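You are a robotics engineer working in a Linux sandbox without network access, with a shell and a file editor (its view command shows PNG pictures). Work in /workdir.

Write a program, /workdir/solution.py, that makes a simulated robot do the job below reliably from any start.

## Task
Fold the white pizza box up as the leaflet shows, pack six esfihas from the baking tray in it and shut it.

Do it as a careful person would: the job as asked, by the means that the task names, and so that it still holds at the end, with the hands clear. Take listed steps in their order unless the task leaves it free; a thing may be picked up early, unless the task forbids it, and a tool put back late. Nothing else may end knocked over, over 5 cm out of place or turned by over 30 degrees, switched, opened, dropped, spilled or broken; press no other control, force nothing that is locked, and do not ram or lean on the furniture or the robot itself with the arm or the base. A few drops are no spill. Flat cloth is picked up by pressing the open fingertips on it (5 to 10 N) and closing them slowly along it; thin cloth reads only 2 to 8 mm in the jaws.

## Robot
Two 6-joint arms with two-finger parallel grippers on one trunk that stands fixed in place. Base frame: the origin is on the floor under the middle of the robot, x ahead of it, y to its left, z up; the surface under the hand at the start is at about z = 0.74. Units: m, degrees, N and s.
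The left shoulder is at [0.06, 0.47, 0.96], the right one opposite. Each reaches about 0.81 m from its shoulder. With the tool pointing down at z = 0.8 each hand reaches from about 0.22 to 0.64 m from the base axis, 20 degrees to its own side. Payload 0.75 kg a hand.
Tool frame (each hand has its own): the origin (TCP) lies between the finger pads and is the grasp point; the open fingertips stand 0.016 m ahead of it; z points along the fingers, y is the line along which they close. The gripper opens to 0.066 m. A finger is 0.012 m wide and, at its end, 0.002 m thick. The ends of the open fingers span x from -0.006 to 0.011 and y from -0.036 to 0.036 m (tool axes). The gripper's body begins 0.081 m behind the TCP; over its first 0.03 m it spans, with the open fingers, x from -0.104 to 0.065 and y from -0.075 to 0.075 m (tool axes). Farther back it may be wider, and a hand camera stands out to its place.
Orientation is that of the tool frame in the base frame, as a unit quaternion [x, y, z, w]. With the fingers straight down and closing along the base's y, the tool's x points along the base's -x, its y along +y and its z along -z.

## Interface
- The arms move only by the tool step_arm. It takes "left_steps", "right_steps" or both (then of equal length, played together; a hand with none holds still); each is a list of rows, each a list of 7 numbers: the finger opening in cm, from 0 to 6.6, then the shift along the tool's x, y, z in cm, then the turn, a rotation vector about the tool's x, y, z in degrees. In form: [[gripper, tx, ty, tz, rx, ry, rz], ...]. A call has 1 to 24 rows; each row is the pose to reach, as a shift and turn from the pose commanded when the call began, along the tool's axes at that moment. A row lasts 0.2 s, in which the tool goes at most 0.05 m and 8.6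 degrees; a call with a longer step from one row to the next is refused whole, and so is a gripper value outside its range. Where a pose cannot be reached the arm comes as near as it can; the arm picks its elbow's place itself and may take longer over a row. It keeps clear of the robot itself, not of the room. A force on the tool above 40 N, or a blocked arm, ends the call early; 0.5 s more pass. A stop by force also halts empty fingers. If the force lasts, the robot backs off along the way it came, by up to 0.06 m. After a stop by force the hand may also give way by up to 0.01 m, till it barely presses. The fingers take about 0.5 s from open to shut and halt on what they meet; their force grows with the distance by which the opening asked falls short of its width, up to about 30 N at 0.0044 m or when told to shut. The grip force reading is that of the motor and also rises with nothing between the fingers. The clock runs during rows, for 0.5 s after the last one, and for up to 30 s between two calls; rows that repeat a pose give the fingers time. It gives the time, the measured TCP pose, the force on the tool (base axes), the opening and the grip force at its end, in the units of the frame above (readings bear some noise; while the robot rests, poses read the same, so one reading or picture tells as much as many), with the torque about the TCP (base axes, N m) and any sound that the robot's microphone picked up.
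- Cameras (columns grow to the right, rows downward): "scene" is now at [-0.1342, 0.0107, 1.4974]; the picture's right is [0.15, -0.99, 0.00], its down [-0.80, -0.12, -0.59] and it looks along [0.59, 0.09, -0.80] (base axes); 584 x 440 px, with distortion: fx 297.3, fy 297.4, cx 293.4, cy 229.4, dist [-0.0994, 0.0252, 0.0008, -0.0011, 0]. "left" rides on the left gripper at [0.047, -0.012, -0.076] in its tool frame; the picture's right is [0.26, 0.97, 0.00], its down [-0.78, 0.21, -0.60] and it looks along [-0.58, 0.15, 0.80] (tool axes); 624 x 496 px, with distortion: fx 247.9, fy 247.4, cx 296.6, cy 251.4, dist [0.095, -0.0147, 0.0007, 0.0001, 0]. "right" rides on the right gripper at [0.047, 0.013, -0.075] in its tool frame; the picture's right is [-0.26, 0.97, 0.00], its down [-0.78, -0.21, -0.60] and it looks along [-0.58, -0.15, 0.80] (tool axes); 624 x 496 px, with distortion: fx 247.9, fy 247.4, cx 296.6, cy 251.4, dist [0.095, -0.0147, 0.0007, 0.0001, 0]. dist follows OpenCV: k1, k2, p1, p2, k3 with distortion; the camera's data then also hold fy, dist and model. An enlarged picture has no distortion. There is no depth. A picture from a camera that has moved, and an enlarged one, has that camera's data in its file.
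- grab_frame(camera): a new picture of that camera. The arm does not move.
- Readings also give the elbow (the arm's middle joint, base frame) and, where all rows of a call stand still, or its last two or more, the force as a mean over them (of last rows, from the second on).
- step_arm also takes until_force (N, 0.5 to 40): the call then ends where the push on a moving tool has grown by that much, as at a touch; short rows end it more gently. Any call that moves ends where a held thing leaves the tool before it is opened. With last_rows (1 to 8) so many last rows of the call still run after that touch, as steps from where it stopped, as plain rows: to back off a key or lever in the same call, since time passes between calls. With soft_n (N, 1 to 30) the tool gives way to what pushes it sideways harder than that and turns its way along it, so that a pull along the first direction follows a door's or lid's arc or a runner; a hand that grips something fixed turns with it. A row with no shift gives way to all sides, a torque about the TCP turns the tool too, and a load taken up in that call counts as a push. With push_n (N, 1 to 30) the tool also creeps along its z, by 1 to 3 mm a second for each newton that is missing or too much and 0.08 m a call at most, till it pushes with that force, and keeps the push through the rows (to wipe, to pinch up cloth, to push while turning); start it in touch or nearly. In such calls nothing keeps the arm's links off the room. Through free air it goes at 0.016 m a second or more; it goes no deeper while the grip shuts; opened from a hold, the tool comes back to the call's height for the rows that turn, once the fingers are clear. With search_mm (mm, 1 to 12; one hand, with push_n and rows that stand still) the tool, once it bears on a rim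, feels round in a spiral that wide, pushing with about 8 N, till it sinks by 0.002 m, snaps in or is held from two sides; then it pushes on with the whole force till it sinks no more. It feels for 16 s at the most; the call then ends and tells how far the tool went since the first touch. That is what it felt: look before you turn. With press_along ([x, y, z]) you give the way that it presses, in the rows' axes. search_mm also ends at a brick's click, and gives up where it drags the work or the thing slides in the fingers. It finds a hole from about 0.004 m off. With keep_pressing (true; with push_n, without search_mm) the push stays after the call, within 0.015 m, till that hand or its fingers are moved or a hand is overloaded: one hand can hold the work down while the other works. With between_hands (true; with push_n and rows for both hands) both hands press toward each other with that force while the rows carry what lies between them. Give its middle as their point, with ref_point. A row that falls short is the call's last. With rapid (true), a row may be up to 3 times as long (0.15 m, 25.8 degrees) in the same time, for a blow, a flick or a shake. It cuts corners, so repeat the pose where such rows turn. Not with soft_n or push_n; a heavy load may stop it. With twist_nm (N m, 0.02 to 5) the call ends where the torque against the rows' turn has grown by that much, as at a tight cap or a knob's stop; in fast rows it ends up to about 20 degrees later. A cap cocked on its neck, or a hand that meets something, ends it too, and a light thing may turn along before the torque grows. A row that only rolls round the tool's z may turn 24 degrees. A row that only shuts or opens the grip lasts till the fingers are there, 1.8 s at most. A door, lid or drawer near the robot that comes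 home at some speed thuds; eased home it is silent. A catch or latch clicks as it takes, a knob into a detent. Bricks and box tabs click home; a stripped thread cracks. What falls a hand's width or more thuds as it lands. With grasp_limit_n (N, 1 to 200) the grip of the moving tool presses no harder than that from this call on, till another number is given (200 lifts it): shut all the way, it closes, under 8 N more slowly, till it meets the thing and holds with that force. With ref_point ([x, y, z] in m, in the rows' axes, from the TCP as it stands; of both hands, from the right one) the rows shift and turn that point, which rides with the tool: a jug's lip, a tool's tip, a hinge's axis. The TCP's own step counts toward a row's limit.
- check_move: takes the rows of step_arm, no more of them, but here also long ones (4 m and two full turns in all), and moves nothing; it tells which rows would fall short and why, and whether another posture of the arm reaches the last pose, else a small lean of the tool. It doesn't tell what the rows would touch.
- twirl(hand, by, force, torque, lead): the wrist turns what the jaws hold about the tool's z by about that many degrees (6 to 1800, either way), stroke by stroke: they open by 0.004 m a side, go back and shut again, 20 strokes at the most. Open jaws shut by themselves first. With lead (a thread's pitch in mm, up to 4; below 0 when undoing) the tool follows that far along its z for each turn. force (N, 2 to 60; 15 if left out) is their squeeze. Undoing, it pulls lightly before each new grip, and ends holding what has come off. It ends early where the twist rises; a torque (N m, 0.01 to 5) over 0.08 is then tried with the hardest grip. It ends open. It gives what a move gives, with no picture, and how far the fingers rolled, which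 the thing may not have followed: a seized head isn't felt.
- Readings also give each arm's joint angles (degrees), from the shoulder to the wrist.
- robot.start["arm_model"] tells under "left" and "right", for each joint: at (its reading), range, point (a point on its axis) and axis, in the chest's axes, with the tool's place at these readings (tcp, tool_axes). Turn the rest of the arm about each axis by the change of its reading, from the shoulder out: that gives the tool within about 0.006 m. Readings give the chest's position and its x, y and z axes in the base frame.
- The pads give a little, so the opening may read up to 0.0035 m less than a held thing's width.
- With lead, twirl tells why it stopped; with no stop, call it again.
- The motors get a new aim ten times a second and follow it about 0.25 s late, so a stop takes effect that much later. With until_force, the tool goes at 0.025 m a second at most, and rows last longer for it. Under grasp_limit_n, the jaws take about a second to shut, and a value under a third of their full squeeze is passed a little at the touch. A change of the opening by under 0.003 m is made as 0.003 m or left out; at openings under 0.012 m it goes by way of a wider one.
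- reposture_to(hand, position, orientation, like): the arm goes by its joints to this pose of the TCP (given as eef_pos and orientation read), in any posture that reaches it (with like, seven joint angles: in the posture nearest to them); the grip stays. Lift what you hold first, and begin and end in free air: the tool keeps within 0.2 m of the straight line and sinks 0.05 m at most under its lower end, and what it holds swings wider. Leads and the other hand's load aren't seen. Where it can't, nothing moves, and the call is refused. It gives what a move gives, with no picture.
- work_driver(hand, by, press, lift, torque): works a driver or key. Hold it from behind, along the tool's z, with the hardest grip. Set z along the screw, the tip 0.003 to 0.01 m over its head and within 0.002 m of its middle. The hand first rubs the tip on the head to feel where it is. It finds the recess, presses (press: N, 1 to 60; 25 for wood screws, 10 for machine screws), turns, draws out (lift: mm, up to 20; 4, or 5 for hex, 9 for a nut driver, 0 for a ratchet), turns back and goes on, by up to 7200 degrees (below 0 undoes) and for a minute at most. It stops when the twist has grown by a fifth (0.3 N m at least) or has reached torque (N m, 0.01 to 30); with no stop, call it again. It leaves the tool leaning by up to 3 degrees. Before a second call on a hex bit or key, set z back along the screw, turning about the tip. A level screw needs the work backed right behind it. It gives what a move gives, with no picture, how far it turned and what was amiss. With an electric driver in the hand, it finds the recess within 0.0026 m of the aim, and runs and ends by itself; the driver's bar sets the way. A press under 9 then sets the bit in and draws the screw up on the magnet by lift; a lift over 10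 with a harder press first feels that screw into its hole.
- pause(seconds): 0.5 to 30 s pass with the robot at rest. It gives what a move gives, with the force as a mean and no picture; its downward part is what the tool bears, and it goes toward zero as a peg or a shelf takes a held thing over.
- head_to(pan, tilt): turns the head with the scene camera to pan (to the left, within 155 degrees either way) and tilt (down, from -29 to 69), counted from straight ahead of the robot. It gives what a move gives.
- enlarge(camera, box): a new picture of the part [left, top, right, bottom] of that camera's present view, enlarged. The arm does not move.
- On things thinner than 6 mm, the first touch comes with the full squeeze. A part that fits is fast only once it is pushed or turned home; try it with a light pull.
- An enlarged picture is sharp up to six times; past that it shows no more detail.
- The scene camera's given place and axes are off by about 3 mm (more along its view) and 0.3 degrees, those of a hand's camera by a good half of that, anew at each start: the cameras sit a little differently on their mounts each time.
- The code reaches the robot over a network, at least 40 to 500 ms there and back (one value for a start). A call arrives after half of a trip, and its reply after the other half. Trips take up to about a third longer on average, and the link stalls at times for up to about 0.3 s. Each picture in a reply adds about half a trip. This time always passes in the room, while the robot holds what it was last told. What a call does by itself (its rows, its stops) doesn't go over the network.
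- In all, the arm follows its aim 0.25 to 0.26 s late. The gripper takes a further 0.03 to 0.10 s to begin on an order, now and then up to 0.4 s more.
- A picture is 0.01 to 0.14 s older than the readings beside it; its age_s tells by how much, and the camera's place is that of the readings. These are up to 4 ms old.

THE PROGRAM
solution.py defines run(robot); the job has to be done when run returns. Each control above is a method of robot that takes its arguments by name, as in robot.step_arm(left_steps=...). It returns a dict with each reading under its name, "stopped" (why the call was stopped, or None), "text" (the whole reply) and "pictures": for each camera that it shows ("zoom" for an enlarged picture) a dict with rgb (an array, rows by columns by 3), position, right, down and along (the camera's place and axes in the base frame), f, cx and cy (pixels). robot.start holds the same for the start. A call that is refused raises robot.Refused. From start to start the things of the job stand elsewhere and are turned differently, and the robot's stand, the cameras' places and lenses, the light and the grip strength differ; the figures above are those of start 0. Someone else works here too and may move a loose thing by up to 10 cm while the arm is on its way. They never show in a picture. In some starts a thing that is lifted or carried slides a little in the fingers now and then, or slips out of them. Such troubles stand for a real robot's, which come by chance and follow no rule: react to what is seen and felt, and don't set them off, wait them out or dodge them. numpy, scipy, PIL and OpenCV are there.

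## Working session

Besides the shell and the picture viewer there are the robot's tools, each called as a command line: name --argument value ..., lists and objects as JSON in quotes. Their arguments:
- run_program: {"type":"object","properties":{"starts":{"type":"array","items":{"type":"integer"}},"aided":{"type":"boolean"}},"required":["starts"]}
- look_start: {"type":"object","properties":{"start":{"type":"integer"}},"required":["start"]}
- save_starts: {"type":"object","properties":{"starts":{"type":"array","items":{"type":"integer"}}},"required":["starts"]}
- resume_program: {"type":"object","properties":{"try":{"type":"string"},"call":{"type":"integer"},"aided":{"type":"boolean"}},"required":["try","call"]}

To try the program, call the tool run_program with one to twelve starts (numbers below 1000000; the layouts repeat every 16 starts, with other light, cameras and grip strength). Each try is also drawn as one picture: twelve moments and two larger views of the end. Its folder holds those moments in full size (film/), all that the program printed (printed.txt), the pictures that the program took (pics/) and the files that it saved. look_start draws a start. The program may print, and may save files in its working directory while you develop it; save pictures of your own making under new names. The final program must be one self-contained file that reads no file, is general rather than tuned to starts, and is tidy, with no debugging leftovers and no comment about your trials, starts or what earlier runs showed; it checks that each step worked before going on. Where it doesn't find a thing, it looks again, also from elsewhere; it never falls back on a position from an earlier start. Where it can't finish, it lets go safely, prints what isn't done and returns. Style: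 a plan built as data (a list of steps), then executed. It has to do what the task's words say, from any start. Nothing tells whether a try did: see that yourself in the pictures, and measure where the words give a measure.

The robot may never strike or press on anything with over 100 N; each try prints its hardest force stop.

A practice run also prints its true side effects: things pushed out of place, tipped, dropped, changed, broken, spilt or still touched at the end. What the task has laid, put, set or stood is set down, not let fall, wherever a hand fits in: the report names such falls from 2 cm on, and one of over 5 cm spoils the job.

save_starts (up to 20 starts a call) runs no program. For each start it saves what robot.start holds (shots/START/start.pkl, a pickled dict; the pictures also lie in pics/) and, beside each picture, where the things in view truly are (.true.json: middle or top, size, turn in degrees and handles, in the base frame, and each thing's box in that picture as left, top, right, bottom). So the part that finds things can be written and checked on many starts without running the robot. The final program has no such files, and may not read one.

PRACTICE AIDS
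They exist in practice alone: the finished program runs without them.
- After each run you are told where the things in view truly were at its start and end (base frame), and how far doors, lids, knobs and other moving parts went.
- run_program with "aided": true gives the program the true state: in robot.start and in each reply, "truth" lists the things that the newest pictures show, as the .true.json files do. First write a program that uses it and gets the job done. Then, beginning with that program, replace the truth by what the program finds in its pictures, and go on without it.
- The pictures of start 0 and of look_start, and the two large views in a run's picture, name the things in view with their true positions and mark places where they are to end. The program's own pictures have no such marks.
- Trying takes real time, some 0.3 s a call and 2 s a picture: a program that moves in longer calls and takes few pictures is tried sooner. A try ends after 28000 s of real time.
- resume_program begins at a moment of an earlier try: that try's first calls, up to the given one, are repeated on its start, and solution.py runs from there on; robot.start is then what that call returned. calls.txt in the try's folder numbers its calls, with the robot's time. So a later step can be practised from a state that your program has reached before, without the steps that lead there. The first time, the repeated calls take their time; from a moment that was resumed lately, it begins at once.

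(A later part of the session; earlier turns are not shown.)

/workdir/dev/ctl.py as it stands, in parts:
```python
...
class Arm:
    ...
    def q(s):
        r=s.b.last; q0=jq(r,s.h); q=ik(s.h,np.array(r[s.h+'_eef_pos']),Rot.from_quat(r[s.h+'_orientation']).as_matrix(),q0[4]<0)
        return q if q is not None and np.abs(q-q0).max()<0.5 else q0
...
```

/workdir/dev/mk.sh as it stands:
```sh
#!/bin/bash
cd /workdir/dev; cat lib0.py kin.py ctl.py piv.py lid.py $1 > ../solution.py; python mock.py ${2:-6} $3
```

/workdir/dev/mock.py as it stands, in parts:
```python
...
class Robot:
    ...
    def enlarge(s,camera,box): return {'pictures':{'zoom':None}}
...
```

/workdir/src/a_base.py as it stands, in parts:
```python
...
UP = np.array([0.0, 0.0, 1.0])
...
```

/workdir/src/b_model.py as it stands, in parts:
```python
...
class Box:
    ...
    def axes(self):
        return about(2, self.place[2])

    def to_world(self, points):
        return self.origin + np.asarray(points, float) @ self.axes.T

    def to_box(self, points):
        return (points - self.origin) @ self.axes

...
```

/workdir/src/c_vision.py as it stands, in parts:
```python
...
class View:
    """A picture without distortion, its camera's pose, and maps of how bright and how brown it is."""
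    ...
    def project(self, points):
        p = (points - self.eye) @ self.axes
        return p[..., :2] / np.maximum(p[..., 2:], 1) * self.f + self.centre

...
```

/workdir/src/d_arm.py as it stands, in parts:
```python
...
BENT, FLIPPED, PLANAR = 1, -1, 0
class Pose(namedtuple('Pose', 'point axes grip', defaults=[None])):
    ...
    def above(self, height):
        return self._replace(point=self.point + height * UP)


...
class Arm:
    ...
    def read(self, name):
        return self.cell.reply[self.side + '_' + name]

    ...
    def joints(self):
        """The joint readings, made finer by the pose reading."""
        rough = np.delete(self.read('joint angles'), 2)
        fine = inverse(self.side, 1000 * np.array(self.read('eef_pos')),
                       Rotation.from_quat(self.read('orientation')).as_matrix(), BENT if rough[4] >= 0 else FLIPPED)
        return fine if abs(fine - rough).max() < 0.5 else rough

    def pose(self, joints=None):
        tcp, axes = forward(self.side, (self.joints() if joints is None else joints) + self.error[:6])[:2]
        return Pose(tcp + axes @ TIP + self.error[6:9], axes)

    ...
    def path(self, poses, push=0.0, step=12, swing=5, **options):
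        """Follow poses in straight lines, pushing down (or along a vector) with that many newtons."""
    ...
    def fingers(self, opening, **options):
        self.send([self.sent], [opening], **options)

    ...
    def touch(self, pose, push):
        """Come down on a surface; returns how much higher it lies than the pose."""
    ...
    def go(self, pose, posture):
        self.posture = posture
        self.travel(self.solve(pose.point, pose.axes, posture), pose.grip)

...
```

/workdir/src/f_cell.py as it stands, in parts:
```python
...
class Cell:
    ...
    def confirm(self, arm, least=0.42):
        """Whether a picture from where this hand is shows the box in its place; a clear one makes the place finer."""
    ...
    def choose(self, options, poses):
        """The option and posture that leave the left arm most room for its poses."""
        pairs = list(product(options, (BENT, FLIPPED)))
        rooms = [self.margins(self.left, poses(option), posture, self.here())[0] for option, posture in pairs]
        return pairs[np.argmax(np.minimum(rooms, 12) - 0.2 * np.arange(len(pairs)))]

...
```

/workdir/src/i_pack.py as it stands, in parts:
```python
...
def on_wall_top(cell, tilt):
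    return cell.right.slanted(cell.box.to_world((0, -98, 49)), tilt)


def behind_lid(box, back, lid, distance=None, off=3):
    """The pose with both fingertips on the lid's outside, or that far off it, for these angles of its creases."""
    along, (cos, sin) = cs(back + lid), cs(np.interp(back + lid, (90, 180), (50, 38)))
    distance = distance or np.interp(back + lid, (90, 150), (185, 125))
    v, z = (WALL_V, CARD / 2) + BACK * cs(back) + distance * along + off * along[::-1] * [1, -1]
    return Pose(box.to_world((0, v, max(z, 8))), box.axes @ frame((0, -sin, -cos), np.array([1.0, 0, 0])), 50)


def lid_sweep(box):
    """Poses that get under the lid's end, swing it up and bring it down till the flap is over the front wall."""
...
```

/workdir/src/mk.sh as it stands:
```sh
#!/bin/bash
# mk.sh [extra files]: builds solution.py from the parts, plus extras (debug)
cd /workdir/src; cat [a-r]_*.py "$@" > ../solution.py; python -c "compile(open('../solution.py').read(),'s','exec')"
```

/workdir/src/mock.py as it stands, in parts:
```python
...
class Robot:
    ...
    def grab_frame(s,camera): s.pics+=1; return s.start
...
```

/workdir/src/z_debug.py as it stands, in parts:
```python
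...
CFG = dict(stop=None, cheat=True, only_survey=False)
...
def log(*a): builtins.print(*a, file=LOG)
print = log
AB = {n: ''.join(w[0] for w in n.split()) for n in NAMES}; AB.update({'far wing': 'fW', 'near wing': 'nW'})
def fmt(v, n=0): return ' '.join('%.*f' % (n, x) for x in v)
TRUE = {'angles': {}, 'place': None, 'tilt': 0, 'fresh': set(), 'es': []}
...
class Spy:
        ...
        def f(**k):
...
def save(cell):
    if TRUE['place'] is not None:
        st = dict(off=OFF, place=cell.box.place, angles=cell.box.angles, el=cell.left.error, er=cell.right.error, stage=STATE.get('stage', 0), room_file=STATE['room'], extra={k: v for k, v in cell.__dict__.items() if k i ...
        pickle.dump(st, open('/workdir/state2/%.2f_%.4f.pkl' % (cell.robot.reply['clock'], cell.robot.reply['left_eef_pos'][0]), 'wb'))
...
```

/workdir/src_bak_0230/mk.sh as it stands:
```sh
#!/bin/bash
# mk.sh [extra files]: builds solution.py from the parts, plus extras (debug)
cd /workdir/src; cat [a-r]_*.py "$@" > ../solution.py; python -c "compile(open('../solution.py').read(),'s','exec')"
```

```bash
cd /workdir/runs; awk '/^STEP shut_lid/{c++} c>=1' 097_start1/log.txt | cut -c1-210 | head -50
```

```text
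STEP shut_lid call 206 real 1231
 confirm right True 211 pic 39 t 1552 place 338 222 -10 d -2.2 0.5 -0.3  
   212 fingers r @ -4 -96 119 e -1 2 10 F -1 -2 2 g 0.0 26N  box 340 222 -10  
   213 touch r @ -3 -97 58 e -0 1 1 F 0 2 3 g 0.0 26N  box 340 222 -10  
   214 touch r @ -3 -99 48 e -0 0 3 F -4 -8 7 g 0.0 26N fw=90 box 340 223 -10  
   215 shut_lid r @ -3 -99 48 e 0 -1 1 F -2 -5 13 g 0.0 26N  box 340 223 -10  
   216 shut_lid l @ -2 285 142 e 1 292 43 F 6 5 -3 g 50.0 0N l=8 box 340 223 -10  
   217 shut_lid l @ -3 20 167 e -1 27 68 F 1 0 3 g 50.0 0N l=36 box 340 223 -10  
   218 shut_lid l @ -3 -7 101 e -1 0 2 F 0 1 6 g 50.0 0N l=65 box 340 223 -10  
   219 shut_lid r @ -3 -98 46 e 1 -0 -0 F -2 -6 13 g 0.0 26N f=73 l=70 fw=89 box 341 222 -10  
   220 shut_lid l @ -2 -1 102 e 2 17 50 F -1 1 0 g 50.3 1N f=76 box 341 222 -10  ['stopped in row 5 (left hand): the force on the tool passed its limit at 45 N (the readings are from after the stop); the comman
again: stopped in row 5 (left hand): the force on the tool passed its limit at 45 N (the readings are from after the stop); the commanded pose is now the measured one
   221 fingers r @ -2 -99 47 e 1 -0 0 F -3 -5 1 g 12.7 0N f=78 box 341 222 -10  
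   222 let_go r @ -2 -111 125 e 6 8 29 F 5 11 -3 g 12.9 0N f=28 box 341 222 -10  
   223 fingers r @ 20 -115 123 e 14 4 27 F 5 5 -4 g 65.7 0N f=29 box 339 222 -16  
   224 swing_to r @ 18 -117 334 e -2 -3 27 F 3 8 1 g 65.9 0N f=12 l=69 bw=85 ns=89 box 339 222 -16  
   226 fingers l @ 2 1 104 e 0 -1 -1 F -2 1 1 g 65.9 0N  box 338 222 -16  
   227 swing_to l @ 4 1 322 e 1 -0 -5 F 2 1 -2 g 65.9 0N f=14 l=36 box 339 221 -16  
   228 reposture_to  nbe=85
   232 reposture_to  fbe=86
 LOOK 234 pic 41 t 1596 place 337 221 -16 d -2.4 0.5 -0.3 bw=34 l=45 f=72 BAD f 72/14 wt 88/92 l 45/36
STEP shut_lid call 234 real 1292
   235 reposture_to  bw=41
 confirm right True 239 pic 42 t 1611 place 337 221 -16 d -2.4 0.5 -0.3  BAD wt 88/92
   240 fingers r @ -3 -97 115 e -0 1 6 F -4 -7 1 g 0.0 25N  box 339 221 -16  
   241 touch r @ -3 -97 57 e 0 1 0 F 0 2 2 g 0.0 25N  box 339 221 -16  
   242 settle r @ -2 -99 54 e 1 -1 -3 F 3 10 -4 g 0.0 26N  box 339 221 -16  
   243 settle r @ -3 -98 58 e 0 -0 1 F 0 0 -4 g 0.0 25N  box 339 221 -16  
   244 touch r @ -3 -98 47 e 0 0 2 F -5 -10 8 g 0.0 25N fw=91 nfe=91 box 339 221 -16  
   245 shut_lid r @ -2 -99 47 e 1 -0 1 F 2 3 15 g 0.0 25N nfe=90 box 339 221 -16  
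   246 shut_lid l @ -3 88 209 e -0 95 111 F 7 1 -1 g 50.0 0N l=46 box 339 221 -16  
   247 shut_lid l @ -4 -7 99 e -1 -1 1 F 1 0 4 g 50.0 0N l=69 fw=89 box 339 221 -16  
   248 shut_lid r @ -2 -98 46 e 1 0 -0 F -1 -4 12 g 0.0 25N  box 339 221 -16  
   249 shut_lid l @ -1 -15 64 e 1 4 11 F -8 16 30 g 50.7 2N f=-78 l=87 box 339 221 -16  
   250 shut_lid r @ -3 -111 55 e -0 -3 -7 F 4 12 -5 g 0.0 25N f=-70 l=92 wt=93 iw=86 box 339 221 -16  
   251 shut_lid r @ -2 -217 87 e 2 1 0 F 4 8 -3 g 0.0 25N f=-28 box 339 221 -16  
   252 shut_lid l @ -2 -17 46 e 1 0 3 F -6 7 24 g 50.2 0N f=-64 l=95 box 339 220 -16  
   253 shut_lid l @ -3 -18 144 e -0 -1 -0 F 0 1 -4 g 50.0 0N f=-27 l=64 box 339 220 -16  
   254 fingers r @ -1 -218 87 e 3 -1 1 F 2 6 -3 g 65.9 0N  box 339 220 -16  
   257 fingers l @ -3 -19 145 e -0 -1 1 F 1 0 -4 g 65.9 0N  box 339 220 -16  
   258 swing_to l @ -105 -1 477 e 3 1 -4 F 1 2 -1 g 65.9 0N l=56 box 339 219 -16  
   262 reposture_to  bw=49
 LOOK 264 pic 44 t 1656 place 337 222 -15 d -2.3 3.2 0.3 bw=63 l=115 f=6 BAD nW 94/90 f 6/-26 wt 88/93 l 115/56 bw 63/49
STEP shut_lid call 264 real 1356
 confirm right True 269 pic 45 t 1670 place 337 220 -16 d -2.5 1.1 0.2  BAD wt 88/93 iw 90/86
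   270 fingers r @ -1 -95 116 e 1 1 7 F -3 -10 1 g 0.0 26N  box 339 219 -16  
   271 touch r @ -1 -97 57 e 1 0 0 F -0 2 3 g 0.0 26N  box 339 219 -16  
   272 settle r @ -2 -97 57 e 0 1 0 F -1 2 1 g 0.0 26N  box 339 219 -16  
   273 touch r @ -3 -97 47 e -0 0 2 F -4 -10 8 g 0.0 26N fw=91 box 339 219 -16  
   274 shut_lid r @ -2 -99 47 e -0 -0 1 F 1 3 14 g 0.0 25N  box 339 220 -16  
```

View /workdir/runs/097_start1/film.png

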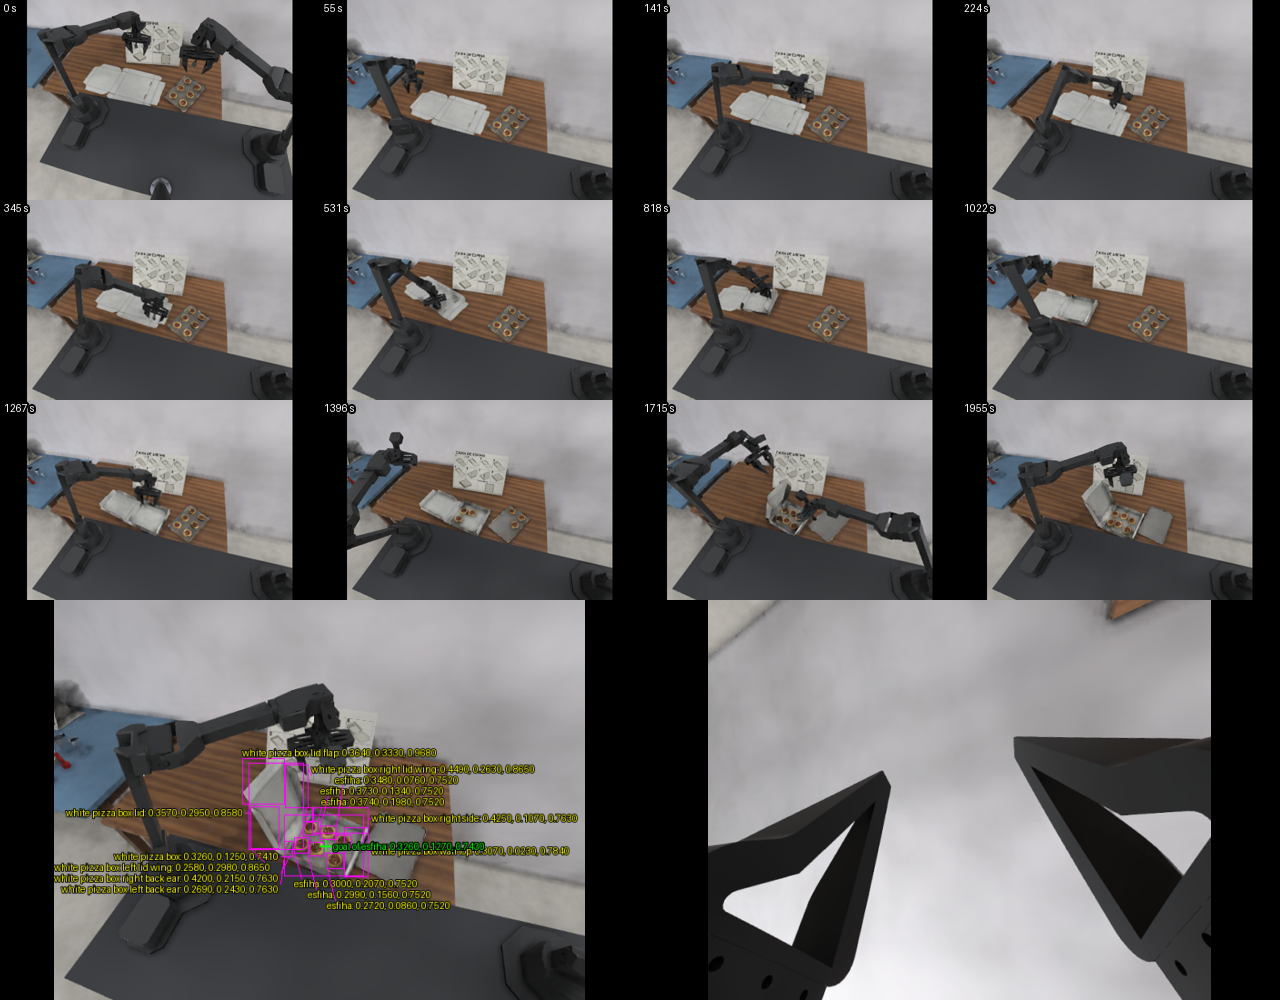

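```bash
cd /workdir/src; cat > cfg.py <<'E'
CFG['keep_view']=True
def snap(cell):
    r=cell.robot; v=View(r.grab_frame(camera='scene')['pictures']['scene']); c=v.project(cell.box.to_world((0,-40,110))).astype(int)
    r.enlarge(camera='scene',box=[int(c[0]-80),int(c[1]-65),int(c[0]+80),int(c[1]+55)]); log('snap',r.n,{AB[k]:round(a) for k,a in TRUE['angles'].items() if k in TRUE['fresh']})
def exp(cell):
    left, right = cell.left, cell.right
    left.go(lid_sweep(cell.box)[0], cell.choose([cell.box], lid_sweep)[1])
    right.go(on_wall_top(cell, 30).above(60), PLANAR)
    cell.confirm(right, 0.25)
    right.fingers(0)
    box, inward = cell.box, cell.box.axes[:, 1]
    higher = right.touch(on_wall_top(cell, 42), 2)
    right.path([right.goal], inward - 10 * UP)
    sweep = lid_sweep(box)
    left.path(sweep, step=15); snap(cell); log(left.joints(), right.joints())
    right.path([on_wall_top(cell, 29).above(higher)], 2 * inward - 12 * UP); snap(cell)
    for a in range(68,90,2):
        left.path([behind_lid(box, 90, a)], 2, step=6)
        if np.linalg.norm(left.read('force'))>18 or a in (72,78,84,88): snap(cell)
        if np.linalg.norm(left.read('force'))>28: break
    cell.robot.grab_frame(camera='left'); cell.robot.grab_frame(camera='right')
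CFG['resume']=exp
E
./mk.sh z_debug.py
```

```text
(no output)
```

resume_program --try "094_start1" --call 702 --aided true

```text
start 1: the program ran to its end; ended at 1303 s after 23 calls; force stops 0; side effects: esfiha box roll is still touched; esfiha box lid is still touched; esfiha box flap is still touched; picture: runs/098_start1/film.png
truly, at the start (base frame, m): white pizza box middle [0.351, 0.308, 0.741], turned -6.0 degrees; esfiha middle [0.427, -0.12, 0.753], turned 131.0 degrees; white pizza box inside top [0.351, 0.31, 0.743], turned -6.0 degrees; esfiha middle [0.467, -0.049, 0.753], turned 81.0 degrees; esfiha middle [0.324, 0.031, 0.753], turned -119.0 degrees; esfiha middle [0.356, -0.08, 0.753], turned 31.0 degrees; esfiha middle [0.284, -0.04, 0.753], turned -69.0 degrees; esfiha middle [0.396, -0.009, 0.753], turned -19.0 degrees; white pizza box right side middle [0.474, 0.296, 0.741], turned to 0.0 degrees (shut 90.0, open 0.0); white pizza box right front ear middle [0.46, 0.166, 0.741], turned to 0.0 degrees (shut 90.0, open 0.0); white pizza box front wall middle [0.338, 0.181, 0.741], turned to -0.0 degrees (shut 90.0, open 0.0); white pizza box wall top middle [0.336, 0.156, 0.741], turned to 0.0 degrees (shut 90.0, open 0.0); white pizza box right back ear middle [0.486, 0.423, 0.741], turned to 0.0 degrees (shut 90.0, open 0.0); leaflet middle [0.682, 0.249, 0.873], turned -84.0 degrees; white pizza box inner wall middle [0.333, 0.132, 0.741], turned to 0.0 degrees (shut 90.0, open 0.0); white pizza box back wall middle [0.364, 0.436, 0.741], turned to -0.0 degrees (shut 90.0, open 0.0)
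truly, at the end (base frame, m): white pizza box middle [0.336, 0.226, 0.741], turned -10.0 degrees; esfiha middle [0.324, 0.031, 0.753], turned -119.0 degrees; esfiha middle [0.356, -0.08, 0.753], turned 31.0 degrees; esfiha middle [0.284, -0.04, 0.753], turned -69.0 degrees; esfiha middle [0.396, -0.009, 0.753], turned -19.0 degrees; white pizza box wall top middle [0.318, 0.124, 0.784], turned to 91.6 degrees (shut 90.0, open 0.0); white pizza box lid middle [0.34, 0.245, 0.828], turned to 70.5 degrees (shut 90.0, open 0.0); white pizza box inner wall middle [0.319, 0.128, 0.763], turned to 87.5 degrees (shut 90.0, open 0.0); white pizza box front wall middle [0.317, 0.121, 0.763], turned to 89.2 degrees (shut 90.0, open 0.0); white pizza box lid flap middle [0.322, 0.143, 0.858], turned to 75.1 degrees (shut 90.0, open 0.0); white pizza box left front ear middle [0.245, 0.137, 0.763], turned to 89.5 degrees (shut 90.0, open 0.0); white pizza box left lid wing middle [0.243, 0.252, 0.814], turned to 91.2 degrees (shut 90.0, open 0.0); white pizza box right lid wing middle [0.434, 0.218, 0.814], turned to 89.9 degrees (shut 90.0, open 0.0); white pizza box right side middle [0.436, 0.208, 0.763], turned to 90.5 degrees (shut 90.0, open 0.0); white pizza box left side middle [0.236, 0.244, 0.763], turned to 89.4 degrees (shut 90.0, open 0.0); white pizza box back wall middle [0.356, 0.333, 0.763], turned to 84.2 degrees (shut 90.0, open 0.0)
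truly, parts that move: white pizza box right side turns from 90 (shut) to 0 (open) degrees: 0 at the start, 0 to 91.4 on the way, 90.5 at the end; white pizza box right front ear turns from 90 (shut) to 0 (open) degrees: 0 at the start, 0 to 0 on the way, 0 at the end; white pizza box front wall turns from 90 (shut) to 0 (open) degrees: -0 at the start, -0 to 90.6 on the way, 89.2 at the end; white pizza box wall top turns from 90 (shut) to 0 (open) degrees: 0 at the start, 0 to 91.6 on the way, 91.6 at the end; white pizza box right back ear turns from 90 (shut) to 0 (open) degrees: 0 at the start, 0 to 84.5 on the way, 84.5 at the end; white pizza box inner wall turns from 90 (shut) to 0 (open) degrees: 0 at the start, 0 to 87.6 on the way, 87.5 at the end; white pizza box back wall turns from 90 (shut) to 0 (open) degrees: -0 at the start, -0 to 84.2 on the way, 84.2 at the end; white pizza box lid flap turns from 90 (shut) to 0 (open) degrees: 55.2 at the start, 55.1 to 75.1 on the way, 75.1 at the end
done calls 23 real 30 f=75 nW=91 l=70 fW=90 nbe=82 bw=84 fbe=84 fs=90 wt=92 iw=88 fw=89 nfe=90 ns=89
```

```bash
cd /workdir/runs; cut -c1-220 098_start1/log.txt; ls 098_start1/pics | tail; python3 - <<'E'
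from PIL import Image
import glob
fs=sorted([f for f in glob.glob('/workdir/runs/098_start1/pics/*.png') if 'scene' not in f],key=lambda f:int(f.split('/')[-1].split('_')[0]))[-6:]
print(fs); ims=[Image.open(f).convert('RGB') for f in fs]; w=max(i.width for i in ims); h=max(i.height for i in ims)
W=Image.new('RGB',(3*w,2*h))
for k,i in enumerate(ims): W.paste(i,(k%3*w,k//3*h))
W.save('/tmp/a.png')
E
```

```text
RESUMED /workdir/state2/1270.70_0.3560.pkl 1271.2 [340.5 223.2 -10.2] [ 0.  92.4 88.2 90.   8.8 -2.5 55.2 92.7 89.  82.  91.3 92.4 88.9 84.5 89.9]
   1 reposture_to  f=55 nW=91 l=-2 fW=90 nbe=82 bw=9 fbe=84 fs=91
   3 reposture_to  wt=91 iw=88 fw=89 nfe=90
   4 swing_to r @ -2 -97 116 e -1 0 7 F -5 -11 -0 g 65.9 0N ns=91 box 341 223 -10  
 confirm right True 5 pic 1 t 1279 place 340 223 -10 d -1.5 -0.1 -0.4  
   6 fingers r @ -3 -97 116 e -2 1 7 F -3 -5 1 g 0.0 25N  box 341 223 -10  
   7 touch r @ -3 -98 58 e -1 -0 1 F 0 2 2 g 0.0 25N  box 341 223 -10  
   8 settle r @ -2 -99 56 e 0 -0 -1 F 1 -0 4 g 0.0 24N  box 341 223 -10  
   9 touch r @ -4 -100 47 e -1 -0 2 F -3 -10 6 g 0.0 25N  box 342 224 -10  
   10 exp r @ -4 -100 48 e -1 -0 1 F -2 -2 13 g 0.0 25N  box 342 224 -10  
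   11 exp l @ -1 285 142 e 1 293 43 F 5 4 -5 g 50.0 0N l=8 fw=91 box 342 224 -10 1 
   12 exp l @ -3 19 166 e -1 27 68 F -0 2 3 g 50.0 0N l=36 box 342 224 -10  
   13 exp l @ -4 -8 100 e -1 -0 1 F -0 3 7 g 49.8 0N l=66 box 342 224 -10  
snap 15 {'f': 55, 'nW': 91, 'l': 66, 'fW': 90, 'fs': 90, 'wt': 92, 'iw': 88, 'fw': 90, 'nfe': 90, 'ns': 89}
[  19.6   14.3  126.4   62.2   50.1 -126.1] [65.6 47.1 76.8  3.3 13.9 -0.7]
   16 exp r @ -3 -99 46 e 0 0 -0 F -0 -6 13 g 0.0 25N f=72 l=70 fw=89 ns=89 box 342 223 -10  
snap 18 {'f': 73, 'nW': 91, 'l': 70, 'fW': 90, 'fs': 90, 'wt': 92, 'iw': 88, 'fw': 89, 'nfe': 90, 'ns': 89}
   19 exp l @ -2 -2 102 e 1 7 8 F -11 18 26 g 50.5 3N f=75 box 342 223 -10  
snap 21 {'f': 75, 'nW': 91, 'l': 70, 'fW': 90, 'fs': 90, 'wt': 92, 'iw': 88, 'fw': 89, 'nfe': 90, 'ns': 89}
782_zoom.json
782_zoom.png
784_scene.json
784_scene.png
785_zoom.json
785_zoom.png
786_left.json
786_left.png
787_right.json
787_right.png
['/workdir/runs/098_start1/pics/769_right.png', '/workdir/runs/098_start1/pics/779_zoom.png', '/workdir/runs/098_start1/pics/782_zoom.png', '/workdir/runs/098_start1/pics/785_zoom.png', '/workdir/runs/098_start1/pics/786_left.png', '/workdir/runs/098_start1/pics/787_right.png']
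```

View /tmp/a.png

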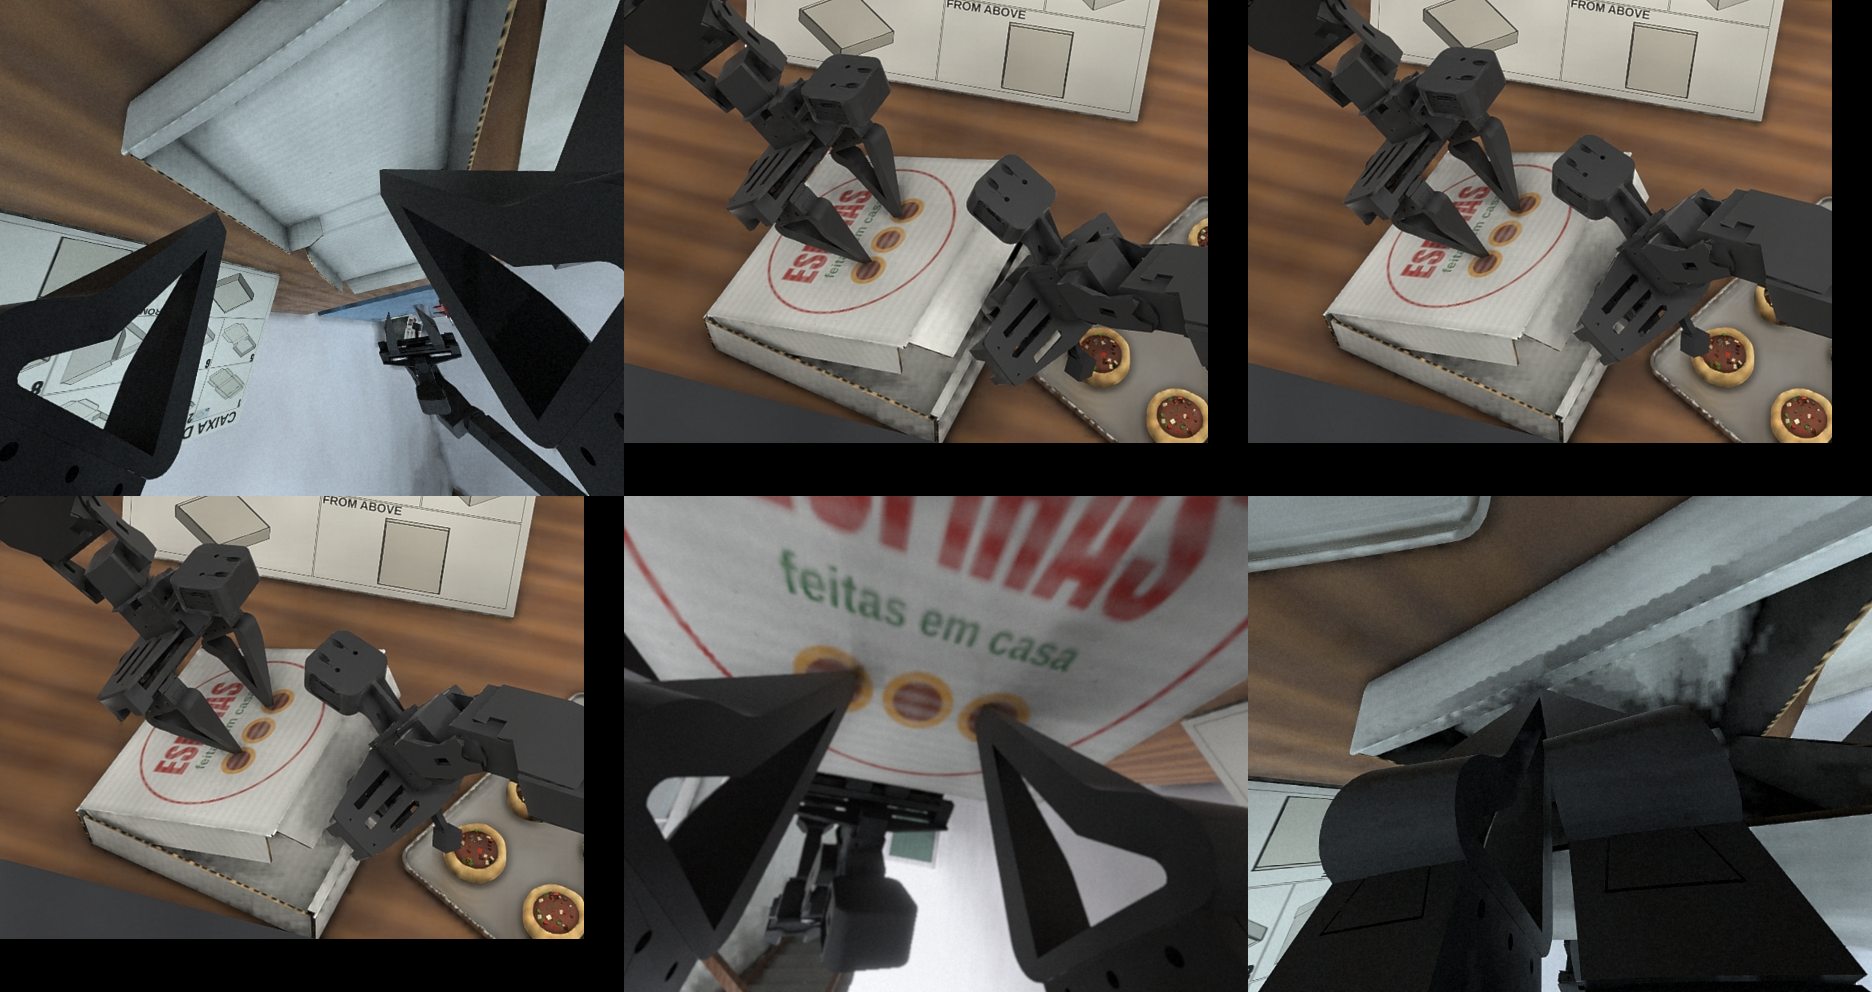

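```bash
cd /workdir/src; cat > cfg.py <<'E'
def aim(cell):
    r=cell.robot; v=View(r.grab_frame(camera='scene')['pictures']['scene']); c=v.project(cell.box.to_world((0,30,60))).astype(int)
    r.enlarge(camera='scene',box=[int(c[0]-80),int(c[1]-65),int(c[0]+80),int(c[1]+55)])
def st(cell,tag):
    A=TRUE['angles']; p=cell.box.to_box(cell.left.pose().point); q=cell.box.to_box(cell.right.pose().point)
    log('T',tag,'bw %.0f l %.0f f %.0f'%(A['back wall'],A['lid'],A['flap']),'L',fmt(p[1:]),'F',fmt(np.array(cell.left.read('force'))@cell.box.axes),'R',fmt(q[1:]),'F',fmt(np.array(cell.right.read('force'))@cell.box.axes),'box',fmt(TRUE['place']),'' if 'back wall' in TRUE['fresh'] else 'stale')
def exp(cell):
    left, right = cell.left, cell.right
    left.go(lid_sweep(cell.box)[0], cell.choose([cell.box], lid_sweep)[1])
    right.go(on_wall_top(cell, 30).above(60), PLANAR)
    cell.confirm(right, 0.25)
    right.fingers(0)
    box, inward = cell.box, cell.box.axes[:, 1]
    higher = right.touch(on_wall_top(cell, 42), 2)
    right.path([right.goal], inward - 10 * UP)
    left.path(lid_sweep(box)[:-1], step=15); aim(cell)
    def at(a,drag=0): p=behind_lid(box,90,a); return p._replace(point=p.point-drag*inward)
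    for pre,tilt,drag in ((66,42,0),(73,29,0),(66,29,8),(60,29,0)):
        log('T ---',pre,tilt,drag)
        left.path([at(56),at(pre)],step=8); st(cell,'pre')
        right.path([on_wall_top(cell, tilt).above(higher)], 2 * inward - 12 * UP); st(cell,'pivot')
        if drag: left.path([at(pre,drag)],2); st(cell,'drag')
        for a in np.arange(pre+2.5,87,2.5):
            left.path([at(a,drag)], 1, step=6); st(cell,'%.0f'%a)
            if np.linalg.norm(left.read('force'))>20: break
        left.path([at(56)],step=8)
        right.path([on_wall_top(cell, 42).above(higher)], inward - 10 * UP); st(cell,'back')
CFG['resume']=exp
E
./mk.sh z_debug.py
```

```text
(no output)
```

resume_program --try "094_start1" --call 702 --aided true

```text
start 1: the program ran to its end; ended at 1313 s after 25 calls; force stops 1, the hardest at 42 N; side effects: esfiha box front is still touched; esfiha box lid is still touched; picture: runs/099_start1/film.png
truly, at the start (base frame, m): white pizza box middle [0.351, 0.308, 0.741], turned -6.0 degrees; esfiha middle [0.427, -0.12, 0.753], turned 131.0 degrees; white pizza box inside top [0.351, 0.31, 0.743], turned -6.0 degrees; esfiha middle [0.467, -0.049, 0.753], turned 81.0 degrees; esfiha middle [0.324, 0.031, 0.753], turned -119.0 degrees; esfiha middle [0.356, -0.08, 0.753], turned 31.0 degrees; esfiha middle [0.284, -0.04, 0.753], turned -69.0 degrees; esfiha middle [0.396, -0.009, 0.753], turned -19.0 degrees; white pizza box right side middle [0.474, 0.296, 0.741], turned to 0.0 degrees (shut 90.0, open 0.0); white pizza box right front ear middle [0.46, 0.166, 0.741], turned to 0.0 degrees (shut 90.0, open 0.0); white pizza box front wall middle [0.338, 0.181, 0.741], turned to -0.0 degrees (shut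 90.0, open 0.0); white pizza box wall top middle [0.336, 0.156, 0.741], turned to 0.0 degrees (shut 90.0, open 0.0); white pizza box right back ear middle [0.486, 0.423, 0.741], turned to 0.0 degrees (shut 90.0, open 0.0); leaflet middle [0.682, 0.249, 0.873], turned -84.0 degrees; white pizza box inner wall middle [0.333, 0.132, 0.741], turned to 0.0 degrees (shut 90.0, open 0.0); white pizza box back wall middle [0.364, 0.436, 0.741], turned to -0.0 degrees (shut 90.0, open 0.0)
truly, at the end (base frame, m): white pizza box middle [0.338, 0.228, 0.741], turned -11.0 degrees; white pizza box inside top [0.339, 0.23, 0.743], turned -11.0 degrees; esfiha middle [0.324, 0.031, 0.753], turned -119.0 degrees; white pizza box wall top middle [0.319, 0.126, 0.784], turned to 91.5 degrees (shut 90.0, open 0.0); white pizza box lid middle [0.341, 0.243, 0.821], turned to 74.3 degrees (shut 90.0, open 0.0); white pizza box front wall middle [0.318, 0.123, 0.763], turned to 89.3 degrees (shut 90.0, open 0.0); white pizza box inner wall middle [0.32, 0.13, 0.763], turned to 87.6 degrees (shut 90.0, open 0.0); white pizza box lid flap middle [0.321, 0.135, 0.85], turned to 43.2 degrees (shut 90.0, open 0.0); white pizza box left front ear middle [0.246, 0.14, 0.763], turned to 89.5 degrees (shut 90.0, open 0.0); white pizza box left lid wing middle [0.245, 0.253, 0.806], turned to 90.7 degrees (shut 90.0, open 0.0); white pizza box right lid wing middle [0.435, 0.216, 0.806], turned to 89.6 degrees (shut 90.0, open 0.0); white pizza box left side middle [0.239, 0.247, 0.763], turned to 89.4 degrees (shut 90.0, open 0.0); white pizza box right side middle [0.438, 0.209, 0.763], turned to 90.6 degrees (shut 90.0, open 0.0); white pizza box back wall middle [0.359, 0.335, 0.763],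 turned to 84.7 degrees (shut 90.0, open 0.0); white pizza box left back ear middle [0.282, 0.344, 0.763], turned to 89.1 degrees (shut 90.0, open 0.0); baking tray middle [0.376, -0.044, 0.744], turned -119.0 degrees
truly, parts that move: white pizza box right side turns from 90 (shut) to 0 (open) degrees: 0 at the start, 0 to 91.4 on the way, 90.6 at the end; white pizza box right front ear turns from 90 (shut) to 0 (open) degrees: 0 at the start, 0 to 0 on the way, 0 at the end; white pizza box front wall turns from 90 (shut) to 0 (open) degrees: -0 at the start, -0 to 90.6 on the way, 89.3 at the end; white pizza box wall top turns from 90 (shut) to 0 (open) degrees: 0 at the start, 0 to 91.6 on the way, 91.5 at the end; white pizza box right back ear turns from 90 (shut) to 0 (open) degrees: 0 at the start, 0 to 89.2 on the way, 89.2 at the end; white pizza box inner wall turns from 90 (shut) to 0 (open) degrees: 0 at the start, 0 to 87.6 on the way, 87.6 at the end; white pizza box back wall turns from 90 (shut) to 0 (open) degrees: -0 at the start, -0 to 90.6 on the way, 84.7 at the end; white pizza box lid flap turns from 90 (shut) to 0 (open) degrees: 55.2 at the start, 32.8 to 55.2 on the way, 43.2 at the end
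Retry('stopped in row 3 (left hand): the force on the tool passed its limit at 42 N (the readings are from after the stop); the commanded pose is now  calls 23 real 39 f=33 nW=91 l=74 fW=90 nbe=82 bw=86 fbe=84 fs=91 wt=92 iw=88 fw=89 nfe=90 ns=89
```

```bash
cd /workdir/runs; grep -E "^T|Error|Retry" $(ls -d */ | tail -1)log.txt | cut -c1-160
```

```text
T --- 66 42 0
T pre bw 91 l 66 f 55 L -7 100 F -1 2 7 R -98 47 F 1 -2 13 box 342 224 -10 stale
T pivot bw 91 l 66 f 55 L -7 100 F 1 1 6 R -98 47 F 4 11 9 box 342 224 -10 stale
T 68 bw 91 l 71 f 47 L -6 97 F -10 9 12 R -100 47 F 3 7 10 box 343 223 -11 stale
T 71 bw 91 l 74 f 41 L -5 95 F -11 14 20 R -100 47 F 2 2 11 box 343 223 -11 stale
T back bw 86 l 61 f 43 L 2 120 F 0 -1 -4 R -99 47 F -3 -9 16 box 343 223 -11 
T --- 73 29 0
T pre bw 86 l 74 f 33 L -5 95 F -18 18 30 R -100 47 F -2 -16 18 box 343 223 -11 stale
Traceback (most recent call last):
<run_path>.Retry: stopped in row 3 (left hand): the force on the tool passed its limit at 42 N (the readings are from after the stop); the commanded pose is now
```

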